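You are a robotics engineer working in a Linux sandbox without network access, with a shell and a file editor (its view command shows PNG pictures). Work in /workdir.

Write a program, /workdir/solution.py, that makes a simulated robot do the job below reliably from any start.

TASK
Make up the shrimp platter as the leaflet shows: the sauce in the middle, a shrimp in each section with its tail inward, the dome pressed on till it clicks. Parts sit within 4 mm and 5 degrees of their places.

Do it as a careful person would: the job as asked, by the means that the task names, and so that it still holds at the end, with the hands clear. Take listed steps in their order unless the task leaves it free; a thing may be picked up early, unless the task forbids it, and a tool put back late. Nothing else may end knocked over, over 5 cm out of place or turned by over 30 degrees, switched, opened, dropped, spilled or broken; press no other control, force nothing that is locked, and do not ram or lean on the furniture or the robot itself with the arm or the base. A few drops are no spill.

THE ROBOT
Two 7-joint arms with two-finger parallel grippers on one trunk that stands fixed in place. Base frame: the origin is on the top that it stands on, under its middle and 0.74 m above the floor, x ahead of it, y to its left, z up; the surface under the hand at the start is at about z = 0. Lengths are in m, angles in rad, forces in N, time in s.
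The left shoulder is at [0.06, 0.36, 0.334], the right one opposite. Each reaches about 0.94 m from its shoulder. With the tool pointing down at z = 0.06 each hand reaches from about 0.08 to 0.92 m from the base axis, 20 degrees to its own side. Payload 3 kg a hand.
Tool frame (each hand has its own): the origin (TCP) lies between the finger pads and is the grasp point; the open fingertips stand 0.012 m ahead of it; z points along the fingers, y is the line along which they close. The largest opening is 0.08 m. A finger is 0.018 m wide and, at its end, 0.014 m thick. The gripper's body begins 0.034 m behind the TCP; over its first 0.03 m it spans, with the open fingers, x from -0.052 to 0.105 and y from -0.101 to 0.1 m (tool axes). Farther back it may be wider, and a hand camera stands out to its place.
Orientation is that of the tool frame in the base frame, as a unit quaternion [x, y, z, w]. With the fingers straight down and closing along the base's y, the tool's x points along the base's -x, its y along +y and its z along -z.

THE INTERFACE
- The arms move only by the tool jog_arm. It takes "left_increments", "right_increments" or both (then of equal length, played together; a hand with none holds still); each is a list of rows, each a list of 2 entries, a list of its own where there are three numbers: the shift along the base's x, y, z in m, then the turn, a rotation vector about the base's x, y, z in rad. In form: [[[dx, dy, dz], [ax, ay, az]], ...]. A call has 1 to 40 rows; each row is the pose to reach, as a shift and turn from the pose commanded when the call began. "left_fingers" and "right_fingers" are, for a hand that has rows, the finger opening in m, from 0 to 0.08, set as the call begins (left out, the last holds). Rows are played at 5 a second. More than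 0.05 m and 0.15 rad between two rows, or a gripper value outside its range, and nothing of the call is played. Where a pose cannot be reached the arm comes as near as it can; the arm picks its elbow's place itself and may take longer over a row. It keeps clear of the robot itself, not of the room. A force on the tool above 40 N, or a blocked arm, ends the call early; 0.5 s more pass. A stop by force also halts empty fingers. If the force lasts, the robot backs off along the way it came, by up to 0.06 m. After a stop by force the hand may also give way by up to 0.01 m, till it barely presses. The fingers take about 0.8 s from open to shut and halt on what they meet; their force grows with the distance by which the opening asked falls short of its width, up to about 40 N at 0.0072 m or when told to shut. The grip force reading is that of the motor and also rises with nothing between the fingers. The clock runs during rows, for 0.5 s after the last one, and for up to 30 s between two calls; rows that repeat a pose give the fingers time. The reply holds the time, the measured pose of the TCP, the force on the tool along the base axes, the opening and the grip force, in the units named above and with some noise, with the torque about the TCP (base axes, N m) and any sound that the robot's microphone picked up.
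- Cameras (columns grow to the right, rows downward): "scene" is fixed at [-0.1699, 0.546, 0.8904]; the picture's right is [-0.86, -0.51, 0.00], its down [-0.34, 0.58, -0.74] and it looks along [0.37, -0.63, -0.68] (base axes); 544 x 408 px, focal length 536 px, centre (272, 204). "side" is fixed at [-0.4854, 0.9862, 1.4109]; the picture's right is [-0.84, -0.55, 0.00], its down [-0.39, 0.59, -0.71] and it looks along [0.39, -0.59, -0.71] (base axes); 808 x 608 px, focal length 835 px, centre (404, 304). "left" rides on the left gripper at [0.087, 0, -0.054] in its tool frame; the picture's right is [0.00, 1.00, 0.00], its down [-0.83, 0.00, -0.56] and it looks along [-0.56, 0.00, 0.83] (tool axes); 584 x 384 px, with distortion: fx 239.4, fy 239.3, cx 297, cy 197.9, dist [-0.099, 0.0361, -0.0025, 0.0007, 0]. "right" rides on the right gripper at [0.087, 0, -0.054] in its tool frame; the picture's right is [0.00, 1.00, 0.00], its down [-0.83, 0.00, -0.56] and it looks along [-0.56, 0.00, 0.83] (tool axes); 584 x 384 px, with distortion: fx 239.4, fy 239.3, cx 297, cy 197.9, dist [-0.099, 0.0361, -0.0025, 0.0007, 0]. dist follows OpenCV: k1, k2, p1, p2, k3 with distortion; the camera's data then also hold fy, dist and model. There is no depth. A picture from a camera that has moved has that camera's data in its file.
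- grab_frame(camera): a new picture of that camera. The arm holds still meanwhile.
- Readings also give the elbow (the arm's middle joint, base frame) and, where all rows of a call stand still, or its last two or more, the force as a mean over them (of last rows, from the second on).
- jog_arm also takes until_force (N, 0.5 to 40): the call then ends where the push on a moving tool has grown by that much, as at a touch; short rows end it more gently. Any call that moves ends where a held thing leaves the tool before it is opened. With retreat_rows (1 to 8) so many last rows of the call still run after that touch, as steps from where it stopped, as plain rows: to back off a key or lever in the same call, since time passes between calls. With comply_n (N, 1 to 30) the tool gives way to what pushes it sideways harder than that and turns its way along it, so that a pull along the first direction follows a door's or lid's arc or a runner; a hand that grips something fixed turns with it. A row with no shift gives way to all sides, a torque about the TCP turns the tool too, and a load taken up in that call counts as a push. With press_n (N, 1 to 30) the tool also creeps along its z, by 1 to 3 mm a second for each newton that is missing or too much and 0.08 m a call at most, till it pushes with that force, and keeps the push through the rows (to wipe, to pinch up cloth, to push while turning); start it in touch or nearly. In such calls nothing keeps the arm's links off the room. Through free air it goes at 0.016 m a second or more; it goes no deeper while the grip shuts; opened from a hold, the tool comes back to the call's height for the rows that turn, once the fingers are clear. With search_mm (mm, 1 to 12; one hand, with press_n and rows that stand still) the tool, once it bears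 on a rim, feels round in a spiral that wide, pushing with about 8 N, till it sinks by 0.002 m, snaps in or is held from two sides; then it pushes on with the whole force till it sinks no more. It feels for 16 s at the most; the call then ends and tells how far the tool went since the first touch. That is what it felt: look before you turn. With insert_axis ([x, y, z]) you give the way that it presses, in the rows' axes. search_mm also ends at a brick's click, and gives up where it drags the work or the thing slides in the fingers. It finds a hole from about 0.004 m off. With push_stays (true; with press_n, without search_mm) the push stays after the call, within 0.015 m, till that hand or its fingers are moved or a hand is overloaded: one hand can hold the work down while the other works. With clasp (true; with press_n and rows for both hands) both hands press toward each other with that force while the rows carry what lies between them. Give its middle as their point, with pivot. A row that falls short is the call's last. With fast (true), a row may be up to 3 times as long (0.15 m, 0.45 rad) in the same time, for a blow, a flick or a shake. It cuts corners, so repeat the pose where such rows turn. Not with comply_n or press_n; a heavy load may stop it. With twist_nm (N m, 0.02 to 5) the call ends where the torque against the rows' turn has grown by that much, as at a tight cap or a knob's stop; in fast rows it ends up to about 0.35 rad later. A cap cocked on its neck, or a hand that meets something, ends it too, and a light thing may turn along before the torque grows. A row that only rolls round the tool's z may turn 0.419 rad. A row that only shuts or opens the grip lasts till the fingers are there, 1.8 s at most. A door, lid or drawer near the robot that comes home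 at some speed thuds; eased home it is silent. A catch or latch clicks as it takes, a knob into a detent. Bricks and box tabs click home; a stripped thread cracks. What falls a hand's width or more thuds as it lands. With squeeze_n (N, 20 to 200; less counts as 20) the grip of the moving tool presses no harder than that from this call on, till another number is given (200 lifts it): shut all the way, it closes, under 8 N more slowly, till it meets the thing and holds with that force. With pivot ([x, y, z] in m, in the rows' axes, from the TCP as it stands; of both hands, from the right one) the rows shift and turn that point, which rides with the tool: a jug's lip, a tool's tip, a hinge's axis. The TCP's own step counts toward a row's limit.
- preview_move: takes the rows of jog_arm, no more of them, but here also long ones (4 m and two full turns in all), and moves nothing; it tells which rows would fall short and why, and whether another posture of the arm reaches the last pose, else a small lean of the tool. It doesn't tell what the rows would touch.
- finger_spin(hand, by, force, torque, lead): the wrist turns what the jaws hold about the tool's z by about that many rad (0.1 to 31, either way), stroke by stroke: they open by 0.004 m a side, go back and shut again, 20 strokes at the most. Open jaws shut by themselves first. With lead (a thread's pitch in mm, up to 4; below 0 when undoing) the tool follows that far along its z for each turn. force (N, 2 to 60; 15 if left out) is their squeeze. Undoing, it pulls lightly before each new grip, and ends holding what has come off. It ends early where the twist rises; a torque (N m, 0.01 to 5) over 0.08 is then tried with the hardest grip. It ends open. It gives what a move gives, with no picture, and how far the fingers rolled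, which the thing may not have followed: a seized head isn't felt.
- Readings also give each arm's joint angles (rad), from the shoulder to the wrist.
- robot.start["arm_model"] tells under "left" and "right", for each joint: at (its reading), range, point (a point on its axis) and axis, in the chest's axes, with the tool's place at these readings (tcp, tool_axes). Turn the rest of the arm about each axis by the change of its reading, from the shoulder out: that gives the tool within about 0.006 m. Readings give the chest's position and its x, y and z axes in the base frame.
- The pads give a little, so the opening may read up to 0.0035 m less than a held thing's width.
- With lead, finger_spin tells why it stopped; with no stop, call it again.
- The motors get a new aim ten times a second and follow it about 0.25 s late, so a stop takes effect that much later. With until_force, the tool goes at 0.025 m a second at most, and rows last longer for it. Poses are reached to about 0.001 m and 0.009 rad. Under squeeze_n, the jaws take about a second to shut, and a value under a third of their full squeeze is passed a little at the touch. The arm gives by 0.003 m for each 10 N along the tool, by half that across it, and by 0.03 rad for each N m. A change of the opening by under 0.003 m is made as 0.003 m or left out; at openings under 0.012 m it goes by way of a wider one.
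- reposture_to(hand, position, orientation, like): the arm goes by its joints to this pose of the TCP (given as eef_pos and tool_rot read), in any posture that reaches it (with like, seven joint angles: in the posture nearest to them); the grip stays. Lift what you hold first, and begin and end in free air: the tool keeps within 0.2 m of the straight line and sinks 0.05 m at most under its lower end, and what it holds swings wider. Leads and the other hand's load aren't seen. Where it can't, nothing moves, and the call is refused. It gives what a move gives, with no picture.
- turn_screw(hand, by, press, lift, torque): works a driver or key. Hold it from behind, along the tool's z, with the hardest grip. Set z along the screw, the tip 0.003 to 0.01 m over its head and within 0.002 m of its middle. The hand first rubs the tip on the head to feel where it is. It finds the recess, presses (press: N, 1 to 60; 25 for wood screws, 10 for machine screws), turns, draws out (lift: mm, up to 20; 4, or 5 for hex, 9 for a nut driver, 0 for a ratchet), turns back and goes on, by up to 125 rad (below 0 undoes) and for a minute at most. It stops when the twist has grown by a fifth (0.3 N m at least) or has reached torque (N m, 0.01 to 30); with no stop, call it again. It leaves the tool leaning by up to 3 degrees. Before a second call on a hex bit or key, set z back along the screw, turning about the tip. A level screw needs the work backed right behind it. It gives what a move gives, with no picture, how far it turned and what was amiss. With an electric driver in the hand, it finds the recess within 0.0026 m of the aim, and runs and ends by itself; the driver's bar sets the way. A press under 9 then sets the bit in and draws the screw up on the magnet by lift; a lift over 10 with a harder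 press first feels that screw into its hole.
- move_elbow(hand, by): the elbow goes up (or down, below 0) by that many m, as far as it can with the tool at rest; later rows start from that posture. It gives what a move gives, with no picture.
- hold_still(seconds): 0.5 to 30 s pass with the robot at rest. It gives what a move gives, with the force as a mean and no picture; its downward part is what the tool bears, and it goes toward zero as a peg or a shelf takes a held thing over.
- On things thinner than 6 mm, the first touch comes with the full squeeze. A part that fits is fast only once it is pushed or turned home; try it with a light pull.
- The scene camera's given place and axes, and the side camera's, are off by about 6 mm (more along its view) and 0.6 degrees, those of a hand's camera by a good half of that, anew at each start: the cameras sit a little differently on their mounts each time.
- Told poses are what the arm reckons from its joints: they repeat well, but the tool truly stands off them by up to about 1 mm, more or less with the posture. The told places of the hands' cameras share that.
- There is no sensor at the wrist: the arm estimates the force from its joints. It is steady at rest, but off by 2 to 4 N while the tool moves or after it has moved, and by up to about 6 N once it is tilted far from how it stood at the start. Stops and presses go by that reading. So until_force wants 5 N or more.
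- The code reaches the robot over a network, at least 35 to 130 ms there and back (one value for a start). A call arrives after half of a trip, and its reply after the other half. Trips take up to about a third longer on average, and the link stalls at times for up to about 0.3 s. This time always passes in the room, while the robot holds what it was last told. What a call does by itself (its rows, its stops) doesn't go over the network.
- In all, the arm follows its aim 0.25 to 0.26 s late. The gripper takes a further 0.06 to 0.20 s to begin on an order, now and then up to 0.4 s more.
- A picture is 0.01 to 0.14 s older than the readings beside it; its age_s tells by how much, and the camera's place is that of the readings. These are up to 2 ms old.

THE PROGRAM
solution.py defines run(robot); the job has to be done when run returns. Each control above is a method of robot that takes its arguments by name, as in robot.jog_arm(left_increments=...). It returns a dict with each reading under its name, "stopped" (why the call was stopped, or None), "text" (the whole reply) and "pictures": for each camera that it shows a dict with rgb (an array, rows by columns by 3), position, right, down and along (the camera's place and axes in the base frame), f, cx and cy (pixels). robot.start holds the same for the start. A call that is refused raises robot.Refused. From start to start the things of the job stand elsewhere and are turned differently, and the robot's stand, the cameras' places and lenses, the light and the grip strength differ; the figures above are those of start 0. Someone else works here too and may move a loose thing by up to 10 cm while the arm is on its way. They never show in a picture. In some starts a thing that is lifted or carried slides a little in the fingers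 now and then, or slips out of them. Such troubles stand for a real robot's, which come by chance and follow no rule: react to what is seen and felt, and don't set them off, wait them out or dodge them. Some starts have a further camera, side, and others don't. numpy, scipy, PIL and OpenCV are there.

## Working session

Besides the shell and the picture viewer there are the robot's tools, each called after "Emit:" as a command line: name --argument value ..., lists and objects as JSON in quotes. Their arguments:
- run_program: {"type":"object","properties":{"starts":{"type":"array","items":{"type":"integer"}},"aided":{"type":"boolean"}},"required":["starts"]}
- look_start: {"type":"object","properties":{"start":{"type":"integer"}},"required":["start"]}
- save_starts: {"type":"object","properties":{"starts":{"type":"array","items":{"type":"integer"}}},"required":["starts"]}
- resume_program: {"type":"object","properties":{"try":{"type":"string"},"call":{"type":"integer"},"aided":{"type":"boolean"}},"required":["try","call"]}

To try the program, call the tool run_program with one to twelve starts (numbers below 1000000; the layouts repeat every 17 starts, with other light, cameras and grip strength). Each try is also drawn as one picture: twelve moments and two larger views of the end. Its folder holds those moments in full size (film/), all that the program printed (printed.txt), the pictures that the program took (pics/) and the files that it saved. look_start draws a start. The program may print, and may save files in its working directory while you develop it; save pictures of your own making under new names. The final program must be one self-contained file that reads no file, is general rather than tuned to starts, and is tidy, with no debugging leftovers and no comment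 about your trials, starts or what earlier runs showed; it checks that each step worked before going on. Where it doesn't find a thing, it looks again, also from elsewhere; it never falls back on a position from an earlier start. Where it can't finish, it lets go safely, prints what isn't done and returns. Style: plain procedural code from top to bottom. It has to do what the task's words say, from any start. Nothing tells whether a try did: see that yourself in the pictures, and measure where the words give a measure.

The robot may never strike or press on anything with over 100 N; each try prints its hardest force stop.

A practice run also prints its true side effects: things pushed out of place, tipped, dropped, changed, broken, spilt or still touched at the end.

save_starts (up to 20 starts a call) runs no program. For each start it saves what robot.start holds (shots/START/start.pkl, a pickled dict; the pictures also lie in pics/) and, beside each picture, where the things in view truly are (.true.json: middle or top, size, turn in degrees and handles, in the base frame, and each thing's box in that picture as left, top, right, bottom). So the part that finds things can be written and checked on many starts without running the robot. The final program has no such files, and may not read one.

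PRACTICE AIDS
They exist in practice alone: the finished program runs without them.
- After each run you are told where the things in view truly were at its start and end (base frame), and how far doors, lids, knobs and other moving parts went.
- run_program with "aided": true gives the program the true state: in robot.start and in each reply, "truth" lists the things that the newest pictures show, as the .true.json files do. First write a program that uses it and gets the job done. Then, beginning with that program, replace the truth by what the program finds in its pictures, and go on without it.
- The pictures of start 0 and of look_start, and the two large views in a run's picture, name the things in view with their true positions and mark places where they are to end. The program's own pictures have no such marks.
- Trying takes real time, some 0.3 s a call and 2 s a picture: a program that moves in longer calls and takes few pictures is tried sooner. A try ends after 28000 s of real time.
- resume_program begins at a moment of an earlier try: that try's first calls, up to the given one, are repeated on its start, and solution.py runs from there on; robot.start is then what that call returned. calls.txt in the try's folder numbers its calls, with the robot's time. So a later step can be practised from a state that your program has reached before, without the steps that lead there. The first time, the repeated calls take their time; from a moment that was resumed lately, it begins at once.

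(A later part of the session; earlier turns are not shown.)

View /workdir/dev/m1.png

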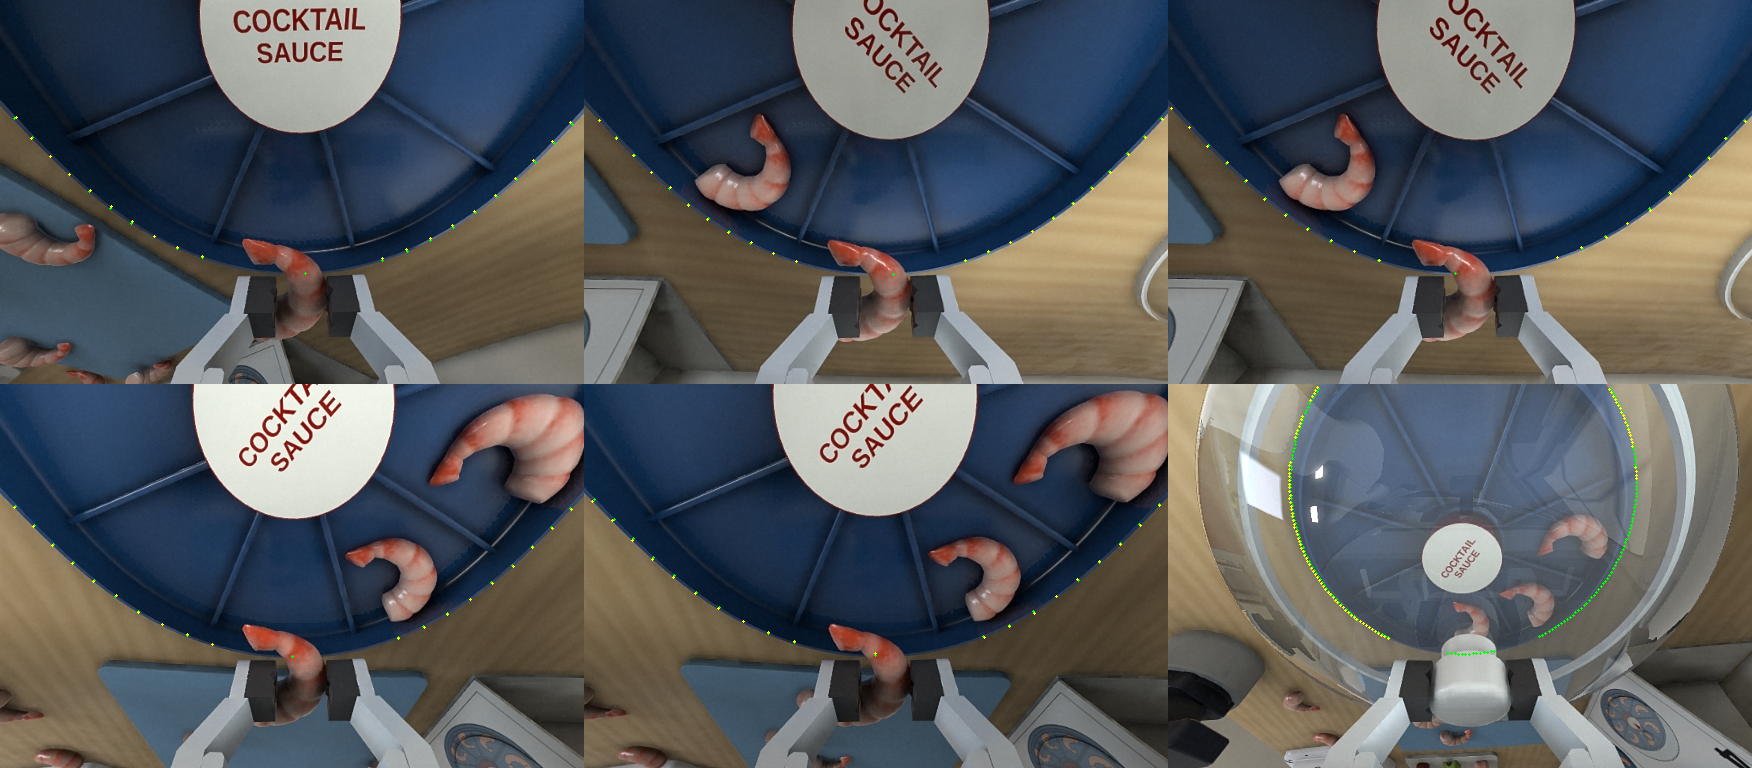

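```bash
cd /workdir/dev; ls; cat mk.sh; wc -l p*.py; cat p0_head.py p1_arm.py p2_move.py
```

```text
ba.py
bite.py
body.py
build.sh
cache_010_start1.pkl
cache_010_start12.pkl
cache_010_start16.pkl
cache_010_start6.pkl
cache_010_start7.pkl
cache_010_start9.pkl
cache_014_start107.pkl
cache_014_start109.pkl
cache_014_start114.pkl
cache_014_start2.pkl
cal5r.npy
collect.py
common.py
dbg.py
ev.py
ev2.py
ev3.py
ev4.py
ev5.py
ev6.py
exp.py
feas.py
kin.py
leaf.py
lib0.py
lib1.py
m1.png
m2.png
m3.png
mast.py
mk.sh
ortho.py
p0_head.py
p1_arm.py
p2_move.py
p3_see.py
p4_find.py
p5_things.py
p6_grip.py
p7_job.py
plan.py
plat.py
plat2.py
shape.py
shrimp.npy
#!/bin/bash
cd /workdir/dev; ./build.sh p0_head.py p1_arm.py p2_move.py p3_see.py p4_find.py p5_things.py p6_grip.py p7_job.py "$@"
   19 p0_head.py
  161 p1_arm.py
  134 p2_move.py
  192 p3_see.py
  185 p4_find.py
  158 p5_things.py
  167 p6_grip.py
  201 p7_job.py
   25 plan.py
   50 plat.py
   26 plat2.py
 1318 total
"""Makes up the shrimp platter: the sauce cup, then eight shrimps, then the dome.

Everything is found with the hand cameras. Lengths are in m, angles in rad, in the base frame.
"""
from types import SimpleNamespace

import cv2
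import numpy as np
from numpy.linalg import norm
from scipy import ndimage
from scipy.optimize import least_squares
from scipy.spatial.distance import cdist
from scipy.spatial.transform import Rotation


class Trouble(Exception):
    """A step didn't work; the caller looks again and tries anew."""


# ---------------------------------------------------------------- the arms

SIDE = {'left': 1, 'right': -1}
OTHER = {'left': 'right', 'right': 'left'}
UP = np.array([0.0, 0.0, 1.0])
LIMITS = np.array([[-2.862, 2.862], [-1.728, 1.728], [-2.862, 2.862], [0.55, 3.037],
                   [-2.862, 2.862], [-0.576, 3.124], [-3.648, 2.077]])
LINKS = np.array([[0, 0, 0], [0, 0, 0], [0.0825, 0, 0.316], [-0.0825, 0, 0.384],
                  [0, 0, 0], [-0.088, 0, 0.107], [0, 0, 0.1]])
PARKED = np.array([[turn, -0.45, 0, 1.6, 0, 2.3, 0] for turn in (-0.8, -1.4, -0.2, -2.0, -2.6, 0.3)])
CAMERA_ON_TOOL = np.array([0.087, 0, -0.054])


def chain(first, last, count):
    return np.linspace(first, last, count).tolist()


# Balls (x, y, z, radius) that stand for the seven links, each in the frame that link_frames gives.
LINK_BALLS = [
    chain([0, -0.075, 0, 0.056], [0, 0.075, 0, 0.056], 3),
    chain([0, 0, 0.1, 0.058], [0, 0, 0.25, 0.056], 3),
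    chain([0, -0.06, 0, 0.053], [0, 0.06, 0, 0.053], 3),
    chain([0, 0, -0.3, 0.056], [0, 0, -0.21, 0.055], 2),
    chain([0, 0.055, -0.15, 0.04], [0, 0.08, 0, 0.047], 4) + [[0, 0, 0, 0.05]],
    chain([0, 0, -0.15, 0.046], [0, 0, -0.035, 0.046], 4),
    chain([0, -0.072, -0.066, 0.034], [0, 0.072, -0.066, 0.034], 5)
    + [[0.082, 0, -0.06, 0.026], [0.045, 0, -0.08, 0.025], [-0.032, 0, -0.056, 0.019]]
    + [ball for s in (-1, 1) for ball in ([0, 0.06 * s, -0.12, 0.025], [0, 0.036 * s, 0, 0.011])]]
BALLS = np.concatenate(LINK_BALLS)
LINK_OF_BALL = np.repeat(np.arange(7), [len(balls) for balls in LINK_BALLS])
IS_FINGER = (LINK_OF_BALL == 6) & (BALLS[:, 2] == 0)
# The same for what doesn't move: the mast with its bracket, and the columns under the shoulders.
STAND_BALLS = np.array(
    [[0, 0, 0.02, 0.05]] + chain([0.035, 0, 0.095, 0.026], [-0.07, 0, 0.095, 0.026], 4)
    + chain([-0.005, 0, 0.14, 0.028], [-0.17, 0, 0.9, 0.028], 16)
    + [ball for y in (-0.36, 0.36) for ball in chain([0.06, y, 0.16, 0.062], [0.06, y, 0.28, 0.06], 4)])


def about(axis, angle):
    """Rotation matrices about a base axis, one for each angle."""
    angle = np.asarray(angle, float)
    i, j = {'x': (1, 2), 'y': (2, 0), 'z': (0, 1)}[axis]
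    matrix = np.zeros(angle.shape + (3, 3)) + np.eye(3)
    matrix[..., i, i] = matrix[..., j, j] = np.cos(angle)
    matrix[..., j, i], matrix[..., i, j] = np.sin(angle), -np.sin(angle)
    return matrix


def wrap(angle, period=2 * np.pi):
    return (angle + period / 2) % period - period / 2


def pointing_down(yaw, pitch=0.0, roll=0.0):
    """The tool's axes with the fingers down; a pitch above 0 swings them away from the camera."""
    return about('z', yaw) @ about('y', np.pi - pitch) @ about('x', roll)


def shoulder(hand):
    return np.array([0.06, 0.36 * SIDE[hand], 0.334])


def link_frames(hand, q):
    """Place and axes after each joint, for one posture or many; the last is the tool's."""
    p, R, frames = shoulder(hand), np.eye(3), []
    for k, axis in enumerate('zyzyzyz'):
        R = R @ about(axis, q[..., k] * (-SIDE[hand] if axis == 'z' else 1))
        p = p + R @ LINKS[k]
        frames.append((p, R))
    return frames


def postures(hand, p, R):
    """The joint angles that put the tool at this pose, sampled along the last joint."""
    last = np.arange(*LIMITS[6], 0.02)
    q7, branch = np.tile(last, 4), np.repeat(np.arange(4), len(last))
    flange = R @ about('z', SIDE[hand] * q7)
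    reach = p - flange @ (LINKS[5] + LINKS[6]) - shoulder(hand)
    upper, fore = norm(LINKS[2:4], axis=1)
    with np.errstate(invalid='ignore', divide='ignore'):
        q4 = np.arccos(((reach ** 2).sum(1) - upper ** 2 - fore ** 2) / (2 * upper * fore)) + 0.467
        at_elbow = about('y', -q4) @ LINKS[2] + LINKS[3]
        at_wrist = np.einsum('nij,ni->nj', flange, reach)
        q5 = np.arcsin(-at_wrist[:, 1] / at_elbow[:, 0])
        q5 = np.where(branch % 2, np.sign(q5) * np.pi - q5, q5)
        q6 = np.arctan2(at_elbow[:, 0] * np.cos(q5), at_elbow[:, 2]) - np.arctan2(at_wrist[:, 0], at_wrist[:, 2])
        q6 = wrap(q6 - 2) + 2
        arm = flange @ about('y', -q6) @ about('z', -q5) @ about('y', -q4)
        s = np.where(branch // 2, -1, 1)
        q = np.c_[np.arctan2(s * arm[:, 1, 2], s * arm[:, 0, 2]), s * np.arccos(arm[:, 2, 2]),
                  np.arctan2(s * arm[:, 2, 1], -s * arm[:, 2, 0]), q4, q5, q6, q7]
    q[:, 0:5:2] *= -SIDE[hand]
    return q[((q > LIMITS[:, 0]) & (q < LIMITS[:, 1])).all(1)]


def ball_places(frames):
    return np.concatenate([p[..., None, :] + BALLS[LINK_OF_BALL == k, :3] @ np.swapaxes(R, -1, -2)
                           for k, (p, R) in enumerate(frames)], -2)


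def robot_gap(hand, P, other_q=None):
    """How far the arm's balls P (postures, balls, 3) stay from the rest of the robot.

    Without the other arm's posture, that arm counts as a column: it can be turned out of the way.
    """
    radius = BALLS[:, 3]
    if other_q is None:
        other = chain([*shoulder(OTHER[hand]), 0.07], [*shoulder(OTHER[hand])[:2], 0.7, 0.08], 5)
    else:
        other = np.c_[ball_places(link_frames(OTHER[hand], other_q)), radius]
    fixed = np.r_[STAND_BALLS, other]
    outer = LINK_OF_BALL >= 2
    gap = (cdist(P[:, outer].reshape(-1, 3), fixed[:, :3]) - fixed[:, 3]).min(1).reshape(len(P), -1)
    beside = np.hypot(P[:, outer, 0] - 0.06, abs(P[:, outer, 1]) - 0.36) - 0.1
    feet = np.where(P[:, outer, 2] > 0.145, np.hypot(np.maximum(beside, 0), P[:, outer, 2] - 0.145), beside)
    gap = (np.minimum(gap, feet) - radius[outer]).min(1)
    for a, b in ((LINK_OF_BALL >= 4, LINK_OF_BALL <= 1), (LINK_OF_BALL == 6, LINK_OF_BALL == 3)):
        gap = np.minimum(gap, (norm(P[:, a, None] - P[:, None, b], axis=3) - radius[a, None] - radius[b]).min((1, 2)))
    return gap


def room_gap(job, P):
    """How far points stay from the leaning leaflet and from the wall behind it."""
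    local = (P - job.leaflet.foot) @ about('z', job.leaflet.yaw)
    face = -0.866 * local[..., 0] + 0.5 * local[..., 2]
    beside = np.maximum(abs(local[..., 1]) - job.leaflet.half_width, local[..., 2] - 0.27)
    return np.minimum(np.maximum(face, beside), job.leaflet.foot[0] + 0.16 - P[..., 0])


def strain(job, hand, Q):
    """The cost of postures: it grows near a joint's end and near anything the arm could meet."""
    P = ball_places(link_frames(hand, Q))
    robot = robot_gap(hand, P)
    room = (np.minimum(room_gap(job, P), P[..., 2] + IS_FINGER) - BALLS[:, 3]).min(1)
    slack = np.minimum(Q - LIMITS[:, 0], LIMITS[:, 1] - Q).min(1)
    cost = 0.5 * abs(Q[:, 4]) + 0.15 * abs(Q[:, 2]) + 0.1 * abs(Q[:, 0]) + 1.0 * (Q[:, 1] > 1.3)
    for gap, comfortable in ((robot, 0.04), (room, 0.03), (slack, 0.2)):
        cost += 4 * np.clip(1 - gap / comfortable, 0, None) ** 2
    return np.where((robot > -0.002) & (room > 0.004) & (slack > 0.03), cost, np.inf)


def easiest_posture(job, hand, p, R, near=None):
    """The cost and the joint angles of the easiest posture for a pose; the cost is inf if there is none."""
    Q = postures(hand, p, R)
    if near is not None:
        Q = Q[abs(Q - near).max(1) < 0.8]
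    if not len(Q):
        return np.inf, None
    Q = Q[::max(1, len(Q) // 40)]
    cost = strain(job, hand, Q) + (0 if near is None else 2 * norm(Q - near, axis=1))
    return cost.min(), Q[cost.argmin()]


def approach_posture(job, hand, p, R, back):
    """The same for a pose that is come to in a straight line; the posture is that of the line's start."""
    cost, q = easiest_posture(job, hand, p, R)
    if cost < np.inf:
        more, q = easiest_posture(job, hand, p + back, R, q)
        cost += 0.3 * more
    return cost, q


# ---------------------------------------------------------------- moving

def command(job, control, **arguments):
    job.now = getattr(job.robot, control)(**arguments)
    return job.now


def joints(job, hand):
    return np.array(job.now[hand + '_joint angles'])


def tool_pose(job, hand):
    return np.array(job.now[hand + '_eef_pos']), Rotation.from_quat(job.now[hand + '_tool_rot']).as_matrix()


def rows_to(job, hand, p, R, step):
    here, axes = tool_pose(job, hand)
    shift, turn = p - here, Rotation.from_matrix(R @ axes.T).as_rotvec()
    count = int(np.clip(np.ceil(max(norm(shift) / step, norm(turn) / 0.1)), 1, 40))
    return {hand + '_increments': [[(shift * k / count).tolist(), (turn * k / count).tolist()]
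                                   for k in range(1, count + 1)]}


def slide(job, hand, p, R, step=0.02, opening=None, **options):
    """Moves the tool in a straight line and returns by how much it fell short."""
    if opening is not None:
        options[hand + '_fingers'] = float(opening)
    command(job, 'jog_arm', **rows_to(job, hand, p, R, step), **options)
    return norm(tool_pose(job, hand)[0] - p)


def feel_down(job, hand, p, R):
    """Goes the last of the way slowly and stops at a touch; returns by how much it fell short."""
    return slide(job, hand, p, R, step=0.0015, until_force=5)


def in_reach(job, hand, p, R):
    return 'fall short' not in job.robot.preview_move(**rows_to(job, hand, p, R, 0.01))['text']


def set_fingers(job, hand, opening):
    """Opens or shuts the fingers with the arm at rest, and returns the gap that they come to."""
    command(job, 'jog_arm', **{hand + '_increments': [[[0, 0, 0], [0, 0, 0]]] * 2, hand + '_fingers': float(opening)})
    return job.now[hand + '_finger_gap']


def way_gaps(job, hand, Q):
    """For postures along a way: the gaps to the robot, and to the room with what stands on the table."""
    P = ball_places(link_frames(hand, Q))
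    gap = np.minimum(room_gap(job, P), P[..., 2] - 0.045)
    if job.dome is not None:
        gap = np.minimum(gap, np.maximum(norm(P[..., :2] - job.dome.pose[:2], axis=2) - 0.13, P[..., 2] - 0.1))
    return robot_gap(hand, P, joints(job, OTHER[hand])), (gap - BALLS[:, 3] - 0.01 * IS_FINGER).min(1)


def way_is_free(job, hand, a, b):
    """Whether the joints can turn evenly from a to b; near the ends the arm may be as tight as it is there."""
    Q = np.linspace(a, b, int(abs(b - a).max() / 0.04) + 3)
    gone, to_go = norm(Q - a, axis=1), norm(Q - b, axis=1)
    for gap in way_gaps(job, hand, Q):
        least = np.minimum(np.minimum(gap[0] + 0.02 * gone, gap[-1] + 0.02 * to_go) - 0.004, 0.02)
        if (gap < least).any():
            return False
    return True


def find_way(job, hand, goal):
    """The postures to pass through, ending with the goal."""
    start = joints(job, hand)
    if way_is_free(job, hand, start, goal):
        return [goal]
    for spread in (0.1, 0.2, 0.3, 0.45, 0.6, 0.9):
        vias = start + (goal - start) * job.random.random((150, 1)) + spread * job.random.standard_normal((150, 7))
        vias = np.clip(vias, LIMITS[:, 0] + 0.1, LIMITS[:, 1] - 0.1)
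        vias = vias[np.minimum(*way_gaps(job, hand, vias)) > 0.03]
        for via in vias[np.argsort(norm(vias - start, axis=1) + norm(vias - goal, axis=1))]:
            if way_is_free(job, hand, start, via) and way_is_free(job, hand, via, goal):
                return [via, goal]
    raise Trouble('no free way for the arm')


def turn_joints(job, hand, q):
    """Turns the joints evenly to q, in legs short enough to keep to that way; tight bits go in straight lines."""
    start = joints(job, hand)
    p, R = link_frames(hand, q)[-1]
    if abs(q - start)[:6].max() < 1.3:
        try:
            command(job, 'reposture_to', hand=hand, position=p.tolist(),
                    orientation=Rotation.from_matrix(R).as_quat().tolist(), like=q.tolist())
        except job.robot.Refused:
            pass
        else:
            if job.now['stopped']:
                raise Trouble(job.now['stopped'])
            return
    here, axes = tool_pose(job, hand)
    if norm(p - here) < 0.08 and Rotation.from_matrix(R @ axes.T).magnitude() < 0.4 and abs(q - start).max() < 1:
        if slide(job, hand, p, R) > 0.02:
            raise Trouble('the arm is blocked')
    else:
        turn_joints(job, hand, (start + q) / 2)
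        turn_joints(job, hand, q)


def swing(job, hand, goal):
    for q in find_way(job, hand, goal):
        turn_joints(job, hand, q)


def travel(job, hand, q):
    """Brings one arm to a posture, after parking the other where it leaves the most room."""
    P = ball_places(link_frames(hand, np.array([q, joints(job, hand)])))
    gaps = np.array([np.minimum(robot_gap(hand, P, parked), [0.06, 0.02]).sum() for parked in PARKED])
    away = abs(PARKED - joints(job, OTHER[hand])).max(1)
    best = np.argmax(gaps + 0.004 * (away < 0.2) - 0.0001 * np.arange(len(PARKED)))
    if away[best] > 0.2:
        swing(job, OTHER[hand], PARKED[best])
    swing(job, hand, q)


def go_to(job, hand, p, R, q, opening=None):
    """Brings the tool to a pose in free air; q is a posture at or near that pose."""
    if abs(q - joints(job, hand)).max() > 0.3:
        travel(job, hand, q)
    if slide(job, hand, p, R, opening=opening) > 0.008 or job.now['stopped']:
        raise Trouble(job.now['stopped'] or 'the arm falls short')


def draw_back(job, hand, by):
    """Moves the tool back along its fingers."""
    p, R = tool_pose(job, hand)
    slide(job, hand, p - by * R[:, 2], R, step=0.012)
```

```bash
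cd /workdir/dev; cat p3_see.py p4_find.py
```

```text
# ---------------------------------------------------------------- pictures and outlines

def circles(*rings):
    """Level rings, one for each (radius, height)."""
    angle = np.linspace(0, 2 * np.pi, 72, endpoint=False)
    return np.array([np.c_[r * np.cos(angle), r * np.sin(angle), np.full(72, z)] for r, z in rings])


def shrimp_rings():
    """Cross-sections from head to tail: inner x, y, outer x, y, height of the middle, half thickness (mm)."""
    cuts = np.array([[8.4, -13.5, 24.8, -19.4, 7.4, 7.9], [7.7, -11.2, 28.3, -10.4, 8.2, 9.2],
                     [7.4, -6.1, 26, 2, 8.2, 8.8], [5.9, -3.1, 20.5, 10.3, 8.1, 8.5],
                     [1.3, 0.8, 10.8, 17.2, 7.7, 8.4], [-2.3, 1.8, -1, 18.5, 7, 7.5],
                     [-6, 1.8, -9.2, 16.6, 6.4, 6.6], [-10.9, -0.1, -18.1, 10.8, 5.7, 5.8],
                     [-14.1, -2, -21.6, 5.1, 4.6, 4.7], [-16.5, -5.3, -24.6, -3.4, 4, 3.4],
                     [-15.5, -9.4, -27.8, -12.1, 4.2, 2.4], [-14.7, -13.9, -27, -17.5, 2.2, 0.9]]) / 1000
    inner, outer = cuts[:, None, [0, 1, 4]], cuts[:, None, [2, 3, 4]]
    angle = np.linspace(0, 2 * np.pi, 24, endpoint=False)[:, None]
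    return (inner + outer) / 2 + (outer - inner) / 2 * np.cos(angle) + cuts[:, 5, None, None] * np.sin(angle) * UP


# A shape is a chain of rings, with the tone in which it stands out and the least step of that tone at its edge.
# Its pose is x, y, z of the middle of its foot, the turn about its own axis, and its lean about x and y.
SHRIMP = SimpleNamespace(rings=shrimp_rings(), tone='pink', step=0.04)
PLATTER = SimpleNamespace(rings=circles((0.120, 0), (0.134, 0.014), (0.120, 0.024)), tone='blue', step=0.25)
CUP_LID = SimpleNamespace(rings=circles((0.028, 0.035), (0.028, 0.036)), tone='white', step=0.1)
DOME_RIM = SimpleNamespace(rings=circles((0.130, 0), (0.130, 0.007)), tone='white', step=0.04)
DOME_KNOB = SimpleNamespace(rings=circles((0.013, 0.066), (0.015, 0.084)), tone='white', step=0.06)
ACROSS, FLAT, UPRIGHT, ROUND, FREE = [0, 1], [0, 1, 3], [0, 1, 2, 3], [0, 1, 2, 4, 5], [0, 1, 2, 3, 4, 5]


def axes_of(pose):
    return Rotation.from_rotvec([pose[4], pose[5], 0]).as_matrix() @ about('z', pose[3])


def placed(pose, points):
    return pose[:3] + np.asarray(points) @ axes_of(pose).T


def lean_of(pose):
    return norm(pose[4:])


def read_picture(job, hand, shot):
    """A picture with its tones against the table's wood, and a mask of the part that the hand doesn't hide."""
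    rgb = cv2.GaussianBlur(shot['rgb'].astype(np.float32), (0, 0), 0.7)
    log = np.log(rgb + 6)
    if hand not in job.wood:
        yellow = (log[..., 0] - log[..., 2])[:260]
        job.wood[hand] = np.median(log[:260][yellow > np.percentile(yellow, 65)], 0)
    red, green, blue = np.moveaxis(log - job.wood[hand], 2, 0)
    red += np.clip((rgb[..., 0] - 235) / 15, 0, 1) * np.maximum(green - red, 0)  # red is the first to burn out
    picture = SimpleNamespace(
        mount=job.mount[hand], position=np.array(shot['position']),
        axes=Rotation.from_matrix(np.c_[shot['right'], shot['down'], shot['along']]).as_matrix(),
        focal=np.array([shot['f'], shot.get('fy', shot['f'])]), centre=np.array([shot['cx'], shot['cy']]) - 0.5,
        dist=shot.get('dist', np.zeros(5)), rgb=rgb, white=log.min(2) - job.wood[hand].min(), blue=blue - red,
        pink=red - 1.5 * green + 0.5 * blue, free=np.zeros(rgb.shape[:2], np.float32))
    picture.free[3:-3, 3:-3] = 1
    p, R = tool_pose(job, hand)
    half = job.now[hand + '_finger_gap'] / 2
    parts = [[[x, s * (half + y), z] for x in (-0.013, 0.013)
              for y, z in ((-0.004, 0.015), (0.017, 0.015), (-0.004, -0.034), (0.04, -0.034))] for s in (-1, 1)]
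    parts += [[[x, y, z] for x in (-0.02, 0.03) for y in (edge, edge + 0.04) for z in (-0.032, -0.06)]
              for edge in (-0.08, -0.04, 0, 0.04)]
    for part in parts:
        corners = project(picture, p + np.array(part) @ R.T)
        cv2.fillConvexPoly(picture.free, cv2.convexHull(corners.round().astype(np.int32)), 0)
    return picture


def take_picture(job, hand):
    command(job, 'hold_still', seconds=0.5)
    return read_picture(job, hand, job.robot.grab_frame(camera=hand)['pictures'][hand])


def look_from(job, hand, camera, yaw, pitch):
    """A list with a picture from this place of the camera; it is empty if the arm can't get there."""
    R = pointing_down(yaw, pitch)
    cost, q = easiest_posture(job, hand, camera - R @ CAMERA_ON_TOOL, R)
    if cost > 6:
        return []
    travel(job, hand, q)
    if job.now[hand + '_finger_gap'] < 0.07:
        set_fingers(job, hand, 0.08)
    return [take_picture(job, hand)]


def project(picture, P):
    """Pixel places of points; picture.mount tells how the camera truly sits, as a shift and a turn."""
    local = (P - picture.position) @ picture.axes - picture.mount[:3]
    local = local @ Rotation.from_rotvec(picture.mount[3:]).as_matrix()
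    xy = local[..., :2] / np.maximum(local[..., 2:], 0.01)
    x, y = xy[..., 0], xy[..., 1]
    k1, k2, p1, p2, k3 = picture.dist
    r2 = np.minimum(x * x + y * y, 4)
    gain = 1 + r2 * (k1 + r2 * (k2 + r2 * k3))
    bent = np.stack([x * gain + 2 * p1 * x * y + p2 * (r2 + 2 * x * x),
                     y * gain + 2 * p2 * x * y + p1 * (r2 + 2 * y * y)], -1)
    return np.clip(picture.centre + picture.focal * bent, -3000, 3000)


def pixels(image, uv):
    uv = uv.astype(np.float32)
    return cv2.remap(image, uv[..., 0], uv[..., 1], cv2.INTER_LINEAR)


def outline(picture, shape, pose):
    """Points of a shape that lie on its outline in the picture, with their pixel places and outward normals."""
    count = shape.rings.shape[1]
    points = shape.rings.reshape(-1, 3)
    uv = project(picture, placed(pose, points))
    hulls = [first + cv2.convexHull(uv[first:first + 2 * count].astype(np.float32), returnPoints=False)[:, 0]
             for first in range(0, len(points) - count, count)]
    found = []
    for hull in hulls:
        after = np.roll(hull, -1)
        sides = uv[after] - uv[hull]
        length = norm(sides, axis=1) + 1e-9
        along = np.r_[0, np.cumsum(length)]
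        marks = np.arange(1e-6, along[-1], max(2.0, along[-1] / 300))
        k = np.searchsorted(along, marks) - 1
        part = ((marks - along[k]) / length[k])[:, None]
        found.append(np.c_[points[hull[k]] * (1 - part) + points[after[k]] * part,
                           uv[hull[k]] + sides[k] * part, sides[k, ::-1] * [1, -1] / length[k, None]])
    found = np.concatenate(found)
    outside = found[:, 3:5] + 0.3 * found[:, 5:]
    keep = pixels(picture.free, outside[None])[0] > 0.99
    for hull in hulls:
        sides = np.roll(uv[hull], -1, 0) - uv[hull]
        normals = sides[:, ::-1] * [1, -1]
        keep &= (outside @ normals.T > (uv[hull] * normals).sum(1)).any(1)
    return found[keep, :3], found[keep, 3:5], found[keep, 5:]


def find_edges(picture, shape, pose, reach):
    """For each point of the outline: the edge within reach pixels across it, and whether that edge is clear."""
    points, uv, normals = outline(picture, shape, pose)
    if not len(points):
        return points, uv, normals, np.zeros(0, bool)
    across = np.arange(-reach - 4, reach + 4.01, 0.25)
    lines = uv[:, None] + across[:, None] * normals[:, None]
    tone = pixels(getattr(picture, shape.tone), lines)
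    if shape.tone == 'pink':
        tone = np.minimum(tone, np.percentile(tone[:, :8], 60))
    step = ndimage.correlate1d(tone, np.r_[np.ones(10), 0, -np.ones(10)] / 10, axis=1)[:, 12:-12]
    rough = across[12:-12][(step * np.exp(-0.2 * (across[12:-12] / reach) ** 2)).argmax(1)]
    colour = pixels(picture.rgb, lines)
    if shape.tone == 'pink':
        colour -= 0.8 * colour.mean(2, keepdims=True)
    slope = norm(colour[:, 4:] - colour[:, :-4], axis=2) * np.exp(-0.5 * ((across[2:-2] - rough[:, None]) / 1.7) ** 2)
    fine = across[2:-2][slope.argmax(1)]
    return points, uv + fine[:, None] * normals, normals, step.max(1) > shape.step


def misses(picture, pose, edges):
    points, uv, normals, clear = edges
    return ((project(picture, placed(pose, points)) - uv) * normals).sum(1)[clear]


def softened(errors, scale):
    """Errors that count less and less as they grow beyond a scale."""
    return np.sign(errors) * scale * np.sqrt(np.log1p((errors / scale) ** 2))


def fit(pictures, shapes, pose, free, reaches=(8, 5, 3, 2)):
    """Moves the free entries of a pose till the outline lies on the edges; also returns the share of it that does.

    Blur and shadows make a shrimp look thicker or thinner all round; that swell is found along with its pose.
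    """
    pose, swell = np.array(pose, float), 0.0
    pairs = [(picture, shape) for picture in pictures for shape in shapes]
    unit = np.array([0.001, 0.001, 0.001, 0.04, 0.04, 0.04])[free]
    stiffness = np.r_[np.full(len(free), 0.2), 1 if shapes[0] is SHRIMP else 100]
    for reach in reaches:
        edges = [find_edges(picture, shape, pose, reach) for picture, shape in pairs]
        if sum(edge[3].sum() for edge in edges) < 20:
            return pose, 0.0

        def errors(change):
            trial = pose.copy()
            trial[free] += change[:-1] * unit
            off = np.concatenate([misses(pair[0], trial, edge) for pair, edge in zip(pairs, edges)]) + change[-1]
            return np.r_[softened(off, 0.25 * reach), stiffness * change]
        change = least_squares(errors, np.zeros(len(free) + 1), max_nfev=12).x
        pose[free] += change[:-1] * unit
        swell = change[-1]
    edges = [find_edges(picture, shape, pose, 4) for picture, shape in pairs]
    near = sum((abs(misses(pair[0], pose, edge) + swell) < 1.1).sum() for pair, edge in zip(pairs, edges))
    return pose, near / max(sum(len(edge[0]) for edge in edges), 40)


# ---------------------------------------------------------------- finding the things

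def grid(middle, half, cell):
    """x, y of the cells of a map."""
    xs, ys = (np.arange(m - h, m + h + cell / 2, cell) for m, h in zip(middle, half))
    return np.stack(np.meshgrid(xs, ys, indexing='ij'), -1)


TABLE_CELL = 0.002
TABLE = grid((0.35, 0.06), (0.39, 0.74), TABLE_CELL)


def plan_view(pictures, tone, cells, height):
    """A tone on a level plane, and where it was seen; steep views count most."""
    P = np.dstack([cells, np.full(cells.shape[:2], height)])
    total = weights = 0
    for picture in pictures:
        uv = project(picture, P)
        rays = P - picture.position
        weight = (pixels(picture.free, uv) > 0.99) * (rays[..., 2] / norm(rays, axis=2)) ** 16
        total = total + weight * pixels(getattr(picture, tone), uv)
        weights = weights + weight
    return (total / (weights + 1e-12)).astype(np.float32), weights > 1e-6


def match(view, seen, inside, around, faint):
    """How well a view is high on one mask and low on the other, from -1 to 1; contrast under faint counts less."""
    def mean(image, mask):
        return cv2.filter2D(image, -1, (mask / mask.sum()).astype(np.float32), borderType=cv2.BORDER_CONSTANT)
    high, low = mean(view, inside), mean(view, around)
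    spread = (mean(view ** 2, inside) + mean(view ** 2, around)) / 2 - ((high + low) / 2) ** 2
    score = (high - low) / 2 / np.sqrt(np.maximum(spread, 0) + faint ** 2)
    return score * (mean(seen.astype(np.float32), inside | around) > 0.8)


def band(inner, outer, size, cell):
    radius = norm(grid((0, 0), [cell * round(size / cell)] * 2, cell), axis=2)
    return (radius >= inner) & (radius < outer)


def best_cell(score, cells):
    return cells[np.unravel_index(score.argmax(), score.shape)], score.max()


def level_pose(xy, z=0.0, yaw=0.0):
    return np.array([xy[0], xy[1], z, yaw, 0, 0])


def on_table(job, cells):
    """The cells that lie before the leaflet and the wall and beside the robot."""
    clear = room_gap(job, np.dstack([cells, np.zeros(cells.shape[:2])])) > 0.008
    return clear & (np.hypot(cells[..., 0] - 0.06, abs(cells[..., 1]) - 0.36) > 0.1) & (norm(cells, axis=2) > 0.055)


def find_leaflet(job, pictures):
    """The foot of the leaflet: a straight edge from wood to paper, 0.42 m long."""
    blue, seen = plan_view(pictures, 'blue', TABLE, 0.0)
    paper = np.float32((blue > 0.2) & (blue < 0.8)) - np.float32(blue > 0.8) * 0.5
    best = (0.0, None)
    for yaw in np.radians(np.arange(-8, 8.1, 1)):
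        x, y = np.moveaxis(grid((0, 0), (0.06, 0.26), TABLE_CELL) @ about('z', yaw)[:2, :2], 2, 0)
        inside = (x >= 0) & (x < 0.012) & (abs(y) < 0.21)
        around = (x > -0.012) & (x < 0.012) & (abs(y) < 0.25) & ~inside
        xy, score = best_cell(match(paper, seen, inside, around, 0.1) * (TABLE[..., 0] > 0.35) * (TABLE[..., 1] > -0.55), TABLE)
        if score > best[0]:
            best = score, SimpleNamespace(foot=np.r_[xy, 0], yaw=yaw, half_width=0.215)
    if best[0] < 0.5:
        raise Trouble('the leaflet is not seen')
    return best[1]


def spot_platter(job, pictures):
    cells = TABLE[::2, ::2]
    blue, seen = plan_view(pictures, 'blue', cells, 0.014)
    score = match(np.clip(blue, 0, 1.5), seen, band(0.1, 0.13, 0.16, 0.004), band(0.138, 0.155, 0.16, 0.004), 0.5)
    xy, score = best_cell(score * on_table(job, cells), cells)
    if score < 0.5:
        raise Trouble('the platter is not seen')
    return level_pose(xy)


def section_angle(pictures, platter):
    """The direction of one of the platter's sections: halfway between two ribs."""
    angle = np.radians(np.arange(0, 360, 0.25))
    ring = np.c_[np.cos(angle), np.sin(angle), 0 * angle]
    P = platter[:3] + np.arange(0.045, 0.112, 0.002)[:, None, None] * ring + 0.0105 * UP
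    profile = 0
    for picture in pictures:
        uv = project(picture, P)
        light = np.log(pixels(picture.rgb, uv).sum(2) + 20)
        plain = (pixels(picture.free, uv) > 0.99) & (pixels(picture.blue, uv) > 0.8)
        plain = ndimage.minimum_filter(plain, (3, 21), mode='wrap')
        slope = np.minimum(abs(np.roll(light, 1, 1) - np.roll(light, -1, 1)), 0.15) * plain
        profile = profile + slope.reshape(-1, 180).sum(0) / (plain.reshape(-1, 180).sum(0) + 10)
    return angle[ndimage.gaussian_filter1d(profile, 6, mode='wrap').argmax()] - np.pi / 8


def calibrate(job, pictures, platter):
    """Finds how the cameras sit on the hands, from the platter's outline in views from several sides."""
    platter = platter.copy()
    mounts = [job.mount[hand] for hand in SIDE]
    expected = np.array([0.002, 0.002, 0.004, 0.006, 0.006, 0.006])
    for reach in (10, 6, 3, 2):
        edges = [find_edges(picture, PLATTER, platter, reach) for picture in pictures]

        def errors(x):
            platter[:2], mounts[0][:], mounts[1][:] = x[:2], x[2:8], x[8:]
            off = np.concatenate([misses(picture, platter, edge) for picture, edge in zip(pictures, edges)])
            return np.r_[0.25 * softened(off, 0.2 * reach), mounts[0] / expected, mounts[1] / expected]
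        errors(least_squares(errors, np.r_[platter[:2], mounts[0], mounts[1]], x_scale=0.001, max_nfev=15).x)
    return platter


def find_board(job, pictures):
    """The cutting board as a rectangle, and a map of what else isn't bare wood."""
    blue, seen = plan_view(pictures, 'blue', TABLE, 0.008)
    blue = cv2.medianBlur(blue, 5)
    near = seen & on_table(job, TABLE) & (norm(TABLE - job.platter[:2], axis=2) > 0.142)
    patches, count = ndimage.label(ndimage.binary_opening(near & (blue > 0.65), iterations=4))
    boxes = [cv2.minAreaRect(TABLE[patches == k + 1].astype(np.float32)) for k in range(count)]
    boxes = [box for box in boxes if norm(np.sort(box[1]) - [0.255, 0.28]) < 0.05]
    if not boxes:
        raise Trouble('the cutting board is not seen')
    middle, size, turn = min(boxes, key=lambda box: norm(np.sort(box[1]) - [0.255, 0.28]))
    board = SimpleNamespace(middle=np.array(middle), half=np.array(size) / 2, axes=about('z', np.radians(turn))[:2, :2])
    other = near & (blue > 0.25) & ~on_board(board, TABLE, 0.01)
    for thing in things(job):
        other &= norm(TABLE - thing.pose[:2], axis=2) > thing.kind.radius + 0.005
    return board, ndimage.binary_erosion(ndimage.binary_closing(other, iterations=10), iterations=4)


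def on_board(board, xy, margin):
    return (abs((xy - board.middle) @ board.axes) < board.half + margin).all(-1)


def spot_cup(job, pictures, cells):
    white, seen = plan_view(pictures, 'white', cells, 0.042)
    score = match(white, seen, band(0.019, 0.026, 0.04, TABLE_CELL), band(0.03, 0.037, 0.04, TABLE_CELL), 0.1)
    xy, score = best_cell(score * on_table(job, cells), cells)
    return [level_pose(xy, 0.006)] if score > 0.5 else []


def spot_dome(job, pictures, cells):
    beside = band(0.116, 0.122, 0.14, TABLE_CELL) | band(0.132, 0.138, 0.14, TABLE_CELL)
    best = (0.8, [])
    for height in (0, 0.014, 0.028):
        white, seen = plan_view(pictures, 'white', cells, height + 0.005)
        rim = match(np.clip(white - cv2.GaussianBlur(white, (0, 0), 4), -0.15, 0.15), seen,
                    band(0.125, 0.129, 0.14, TABLE_CELL), beside, 0.01)
        white, seen = plan_view(pictures, 'white', cells, height + 0.08)
        knob = match(white, seen, band(0, 0.012, 0.03, TABLE_CELL), band(0.02, 0.028, 0.03, TABLE_CELL), 0.05)
        xy, score = best_cell((rim + ndimage.maximum_filter(knob, 3)) * on_table(job, cells), cells)
        if score > best[0]:
            best = score, [level_pose(xy, height)]
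    return best[1]


def shrimp_mask(yaw, cell):
    half = round(0.042 / cell)
    mask = np.zeros((2 * half + 1,) * 2, np.uint8)
    corners = ((SHRIMP.rings @ about('z', yaw).T)[..., 1::-1] / cell + half) * 16
    for k in range(len(corners) - 1):
        cv2.fillConvexPoly(mask, cv2.convexHull(corners[k:k + 2].reshape(-1, 2).astype(np.int32)), 1, shift=4)
    return mask > 0


def spot_shrimps(job, pictures, cells, least=0.6):
    """Rough level poses of what looks like a shrimp, the best first."""
    pink, seen = plan_view(pictures, 'pink', cells, 0.012)
    pink = np.clip(cv2.GaussianBlur(pink, (0, 0), 0.8), -0.1, 0.2)
    yaws = np.radians(np.arange(0, 360, 10))
    scores = []
    for yaw in yaws:
        mask = shrimp_mask(yaw, TABLE_CELL)
        around = (ndimage.distance_transform_edt(~mask) < 5) & ~ndimage.binary_dilation(mask)
        scores.append(match(pink, seen, ndimage.binary_erosion(mask), around, 0.03))
    score, turn = np.max(scores, 0) * on_table(job, cells), yaws[np.argmax(scores, 0)]
    found = []
    while score.max() > least:
        peak = np.unravel_index(score.argmax(), score.shape)
        found.append(level_pose(cells[peak], 0.005, turn[peak]))
        score[norm(cells - cells[peak], axis=2) < 0.028] = 0
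    return found
```

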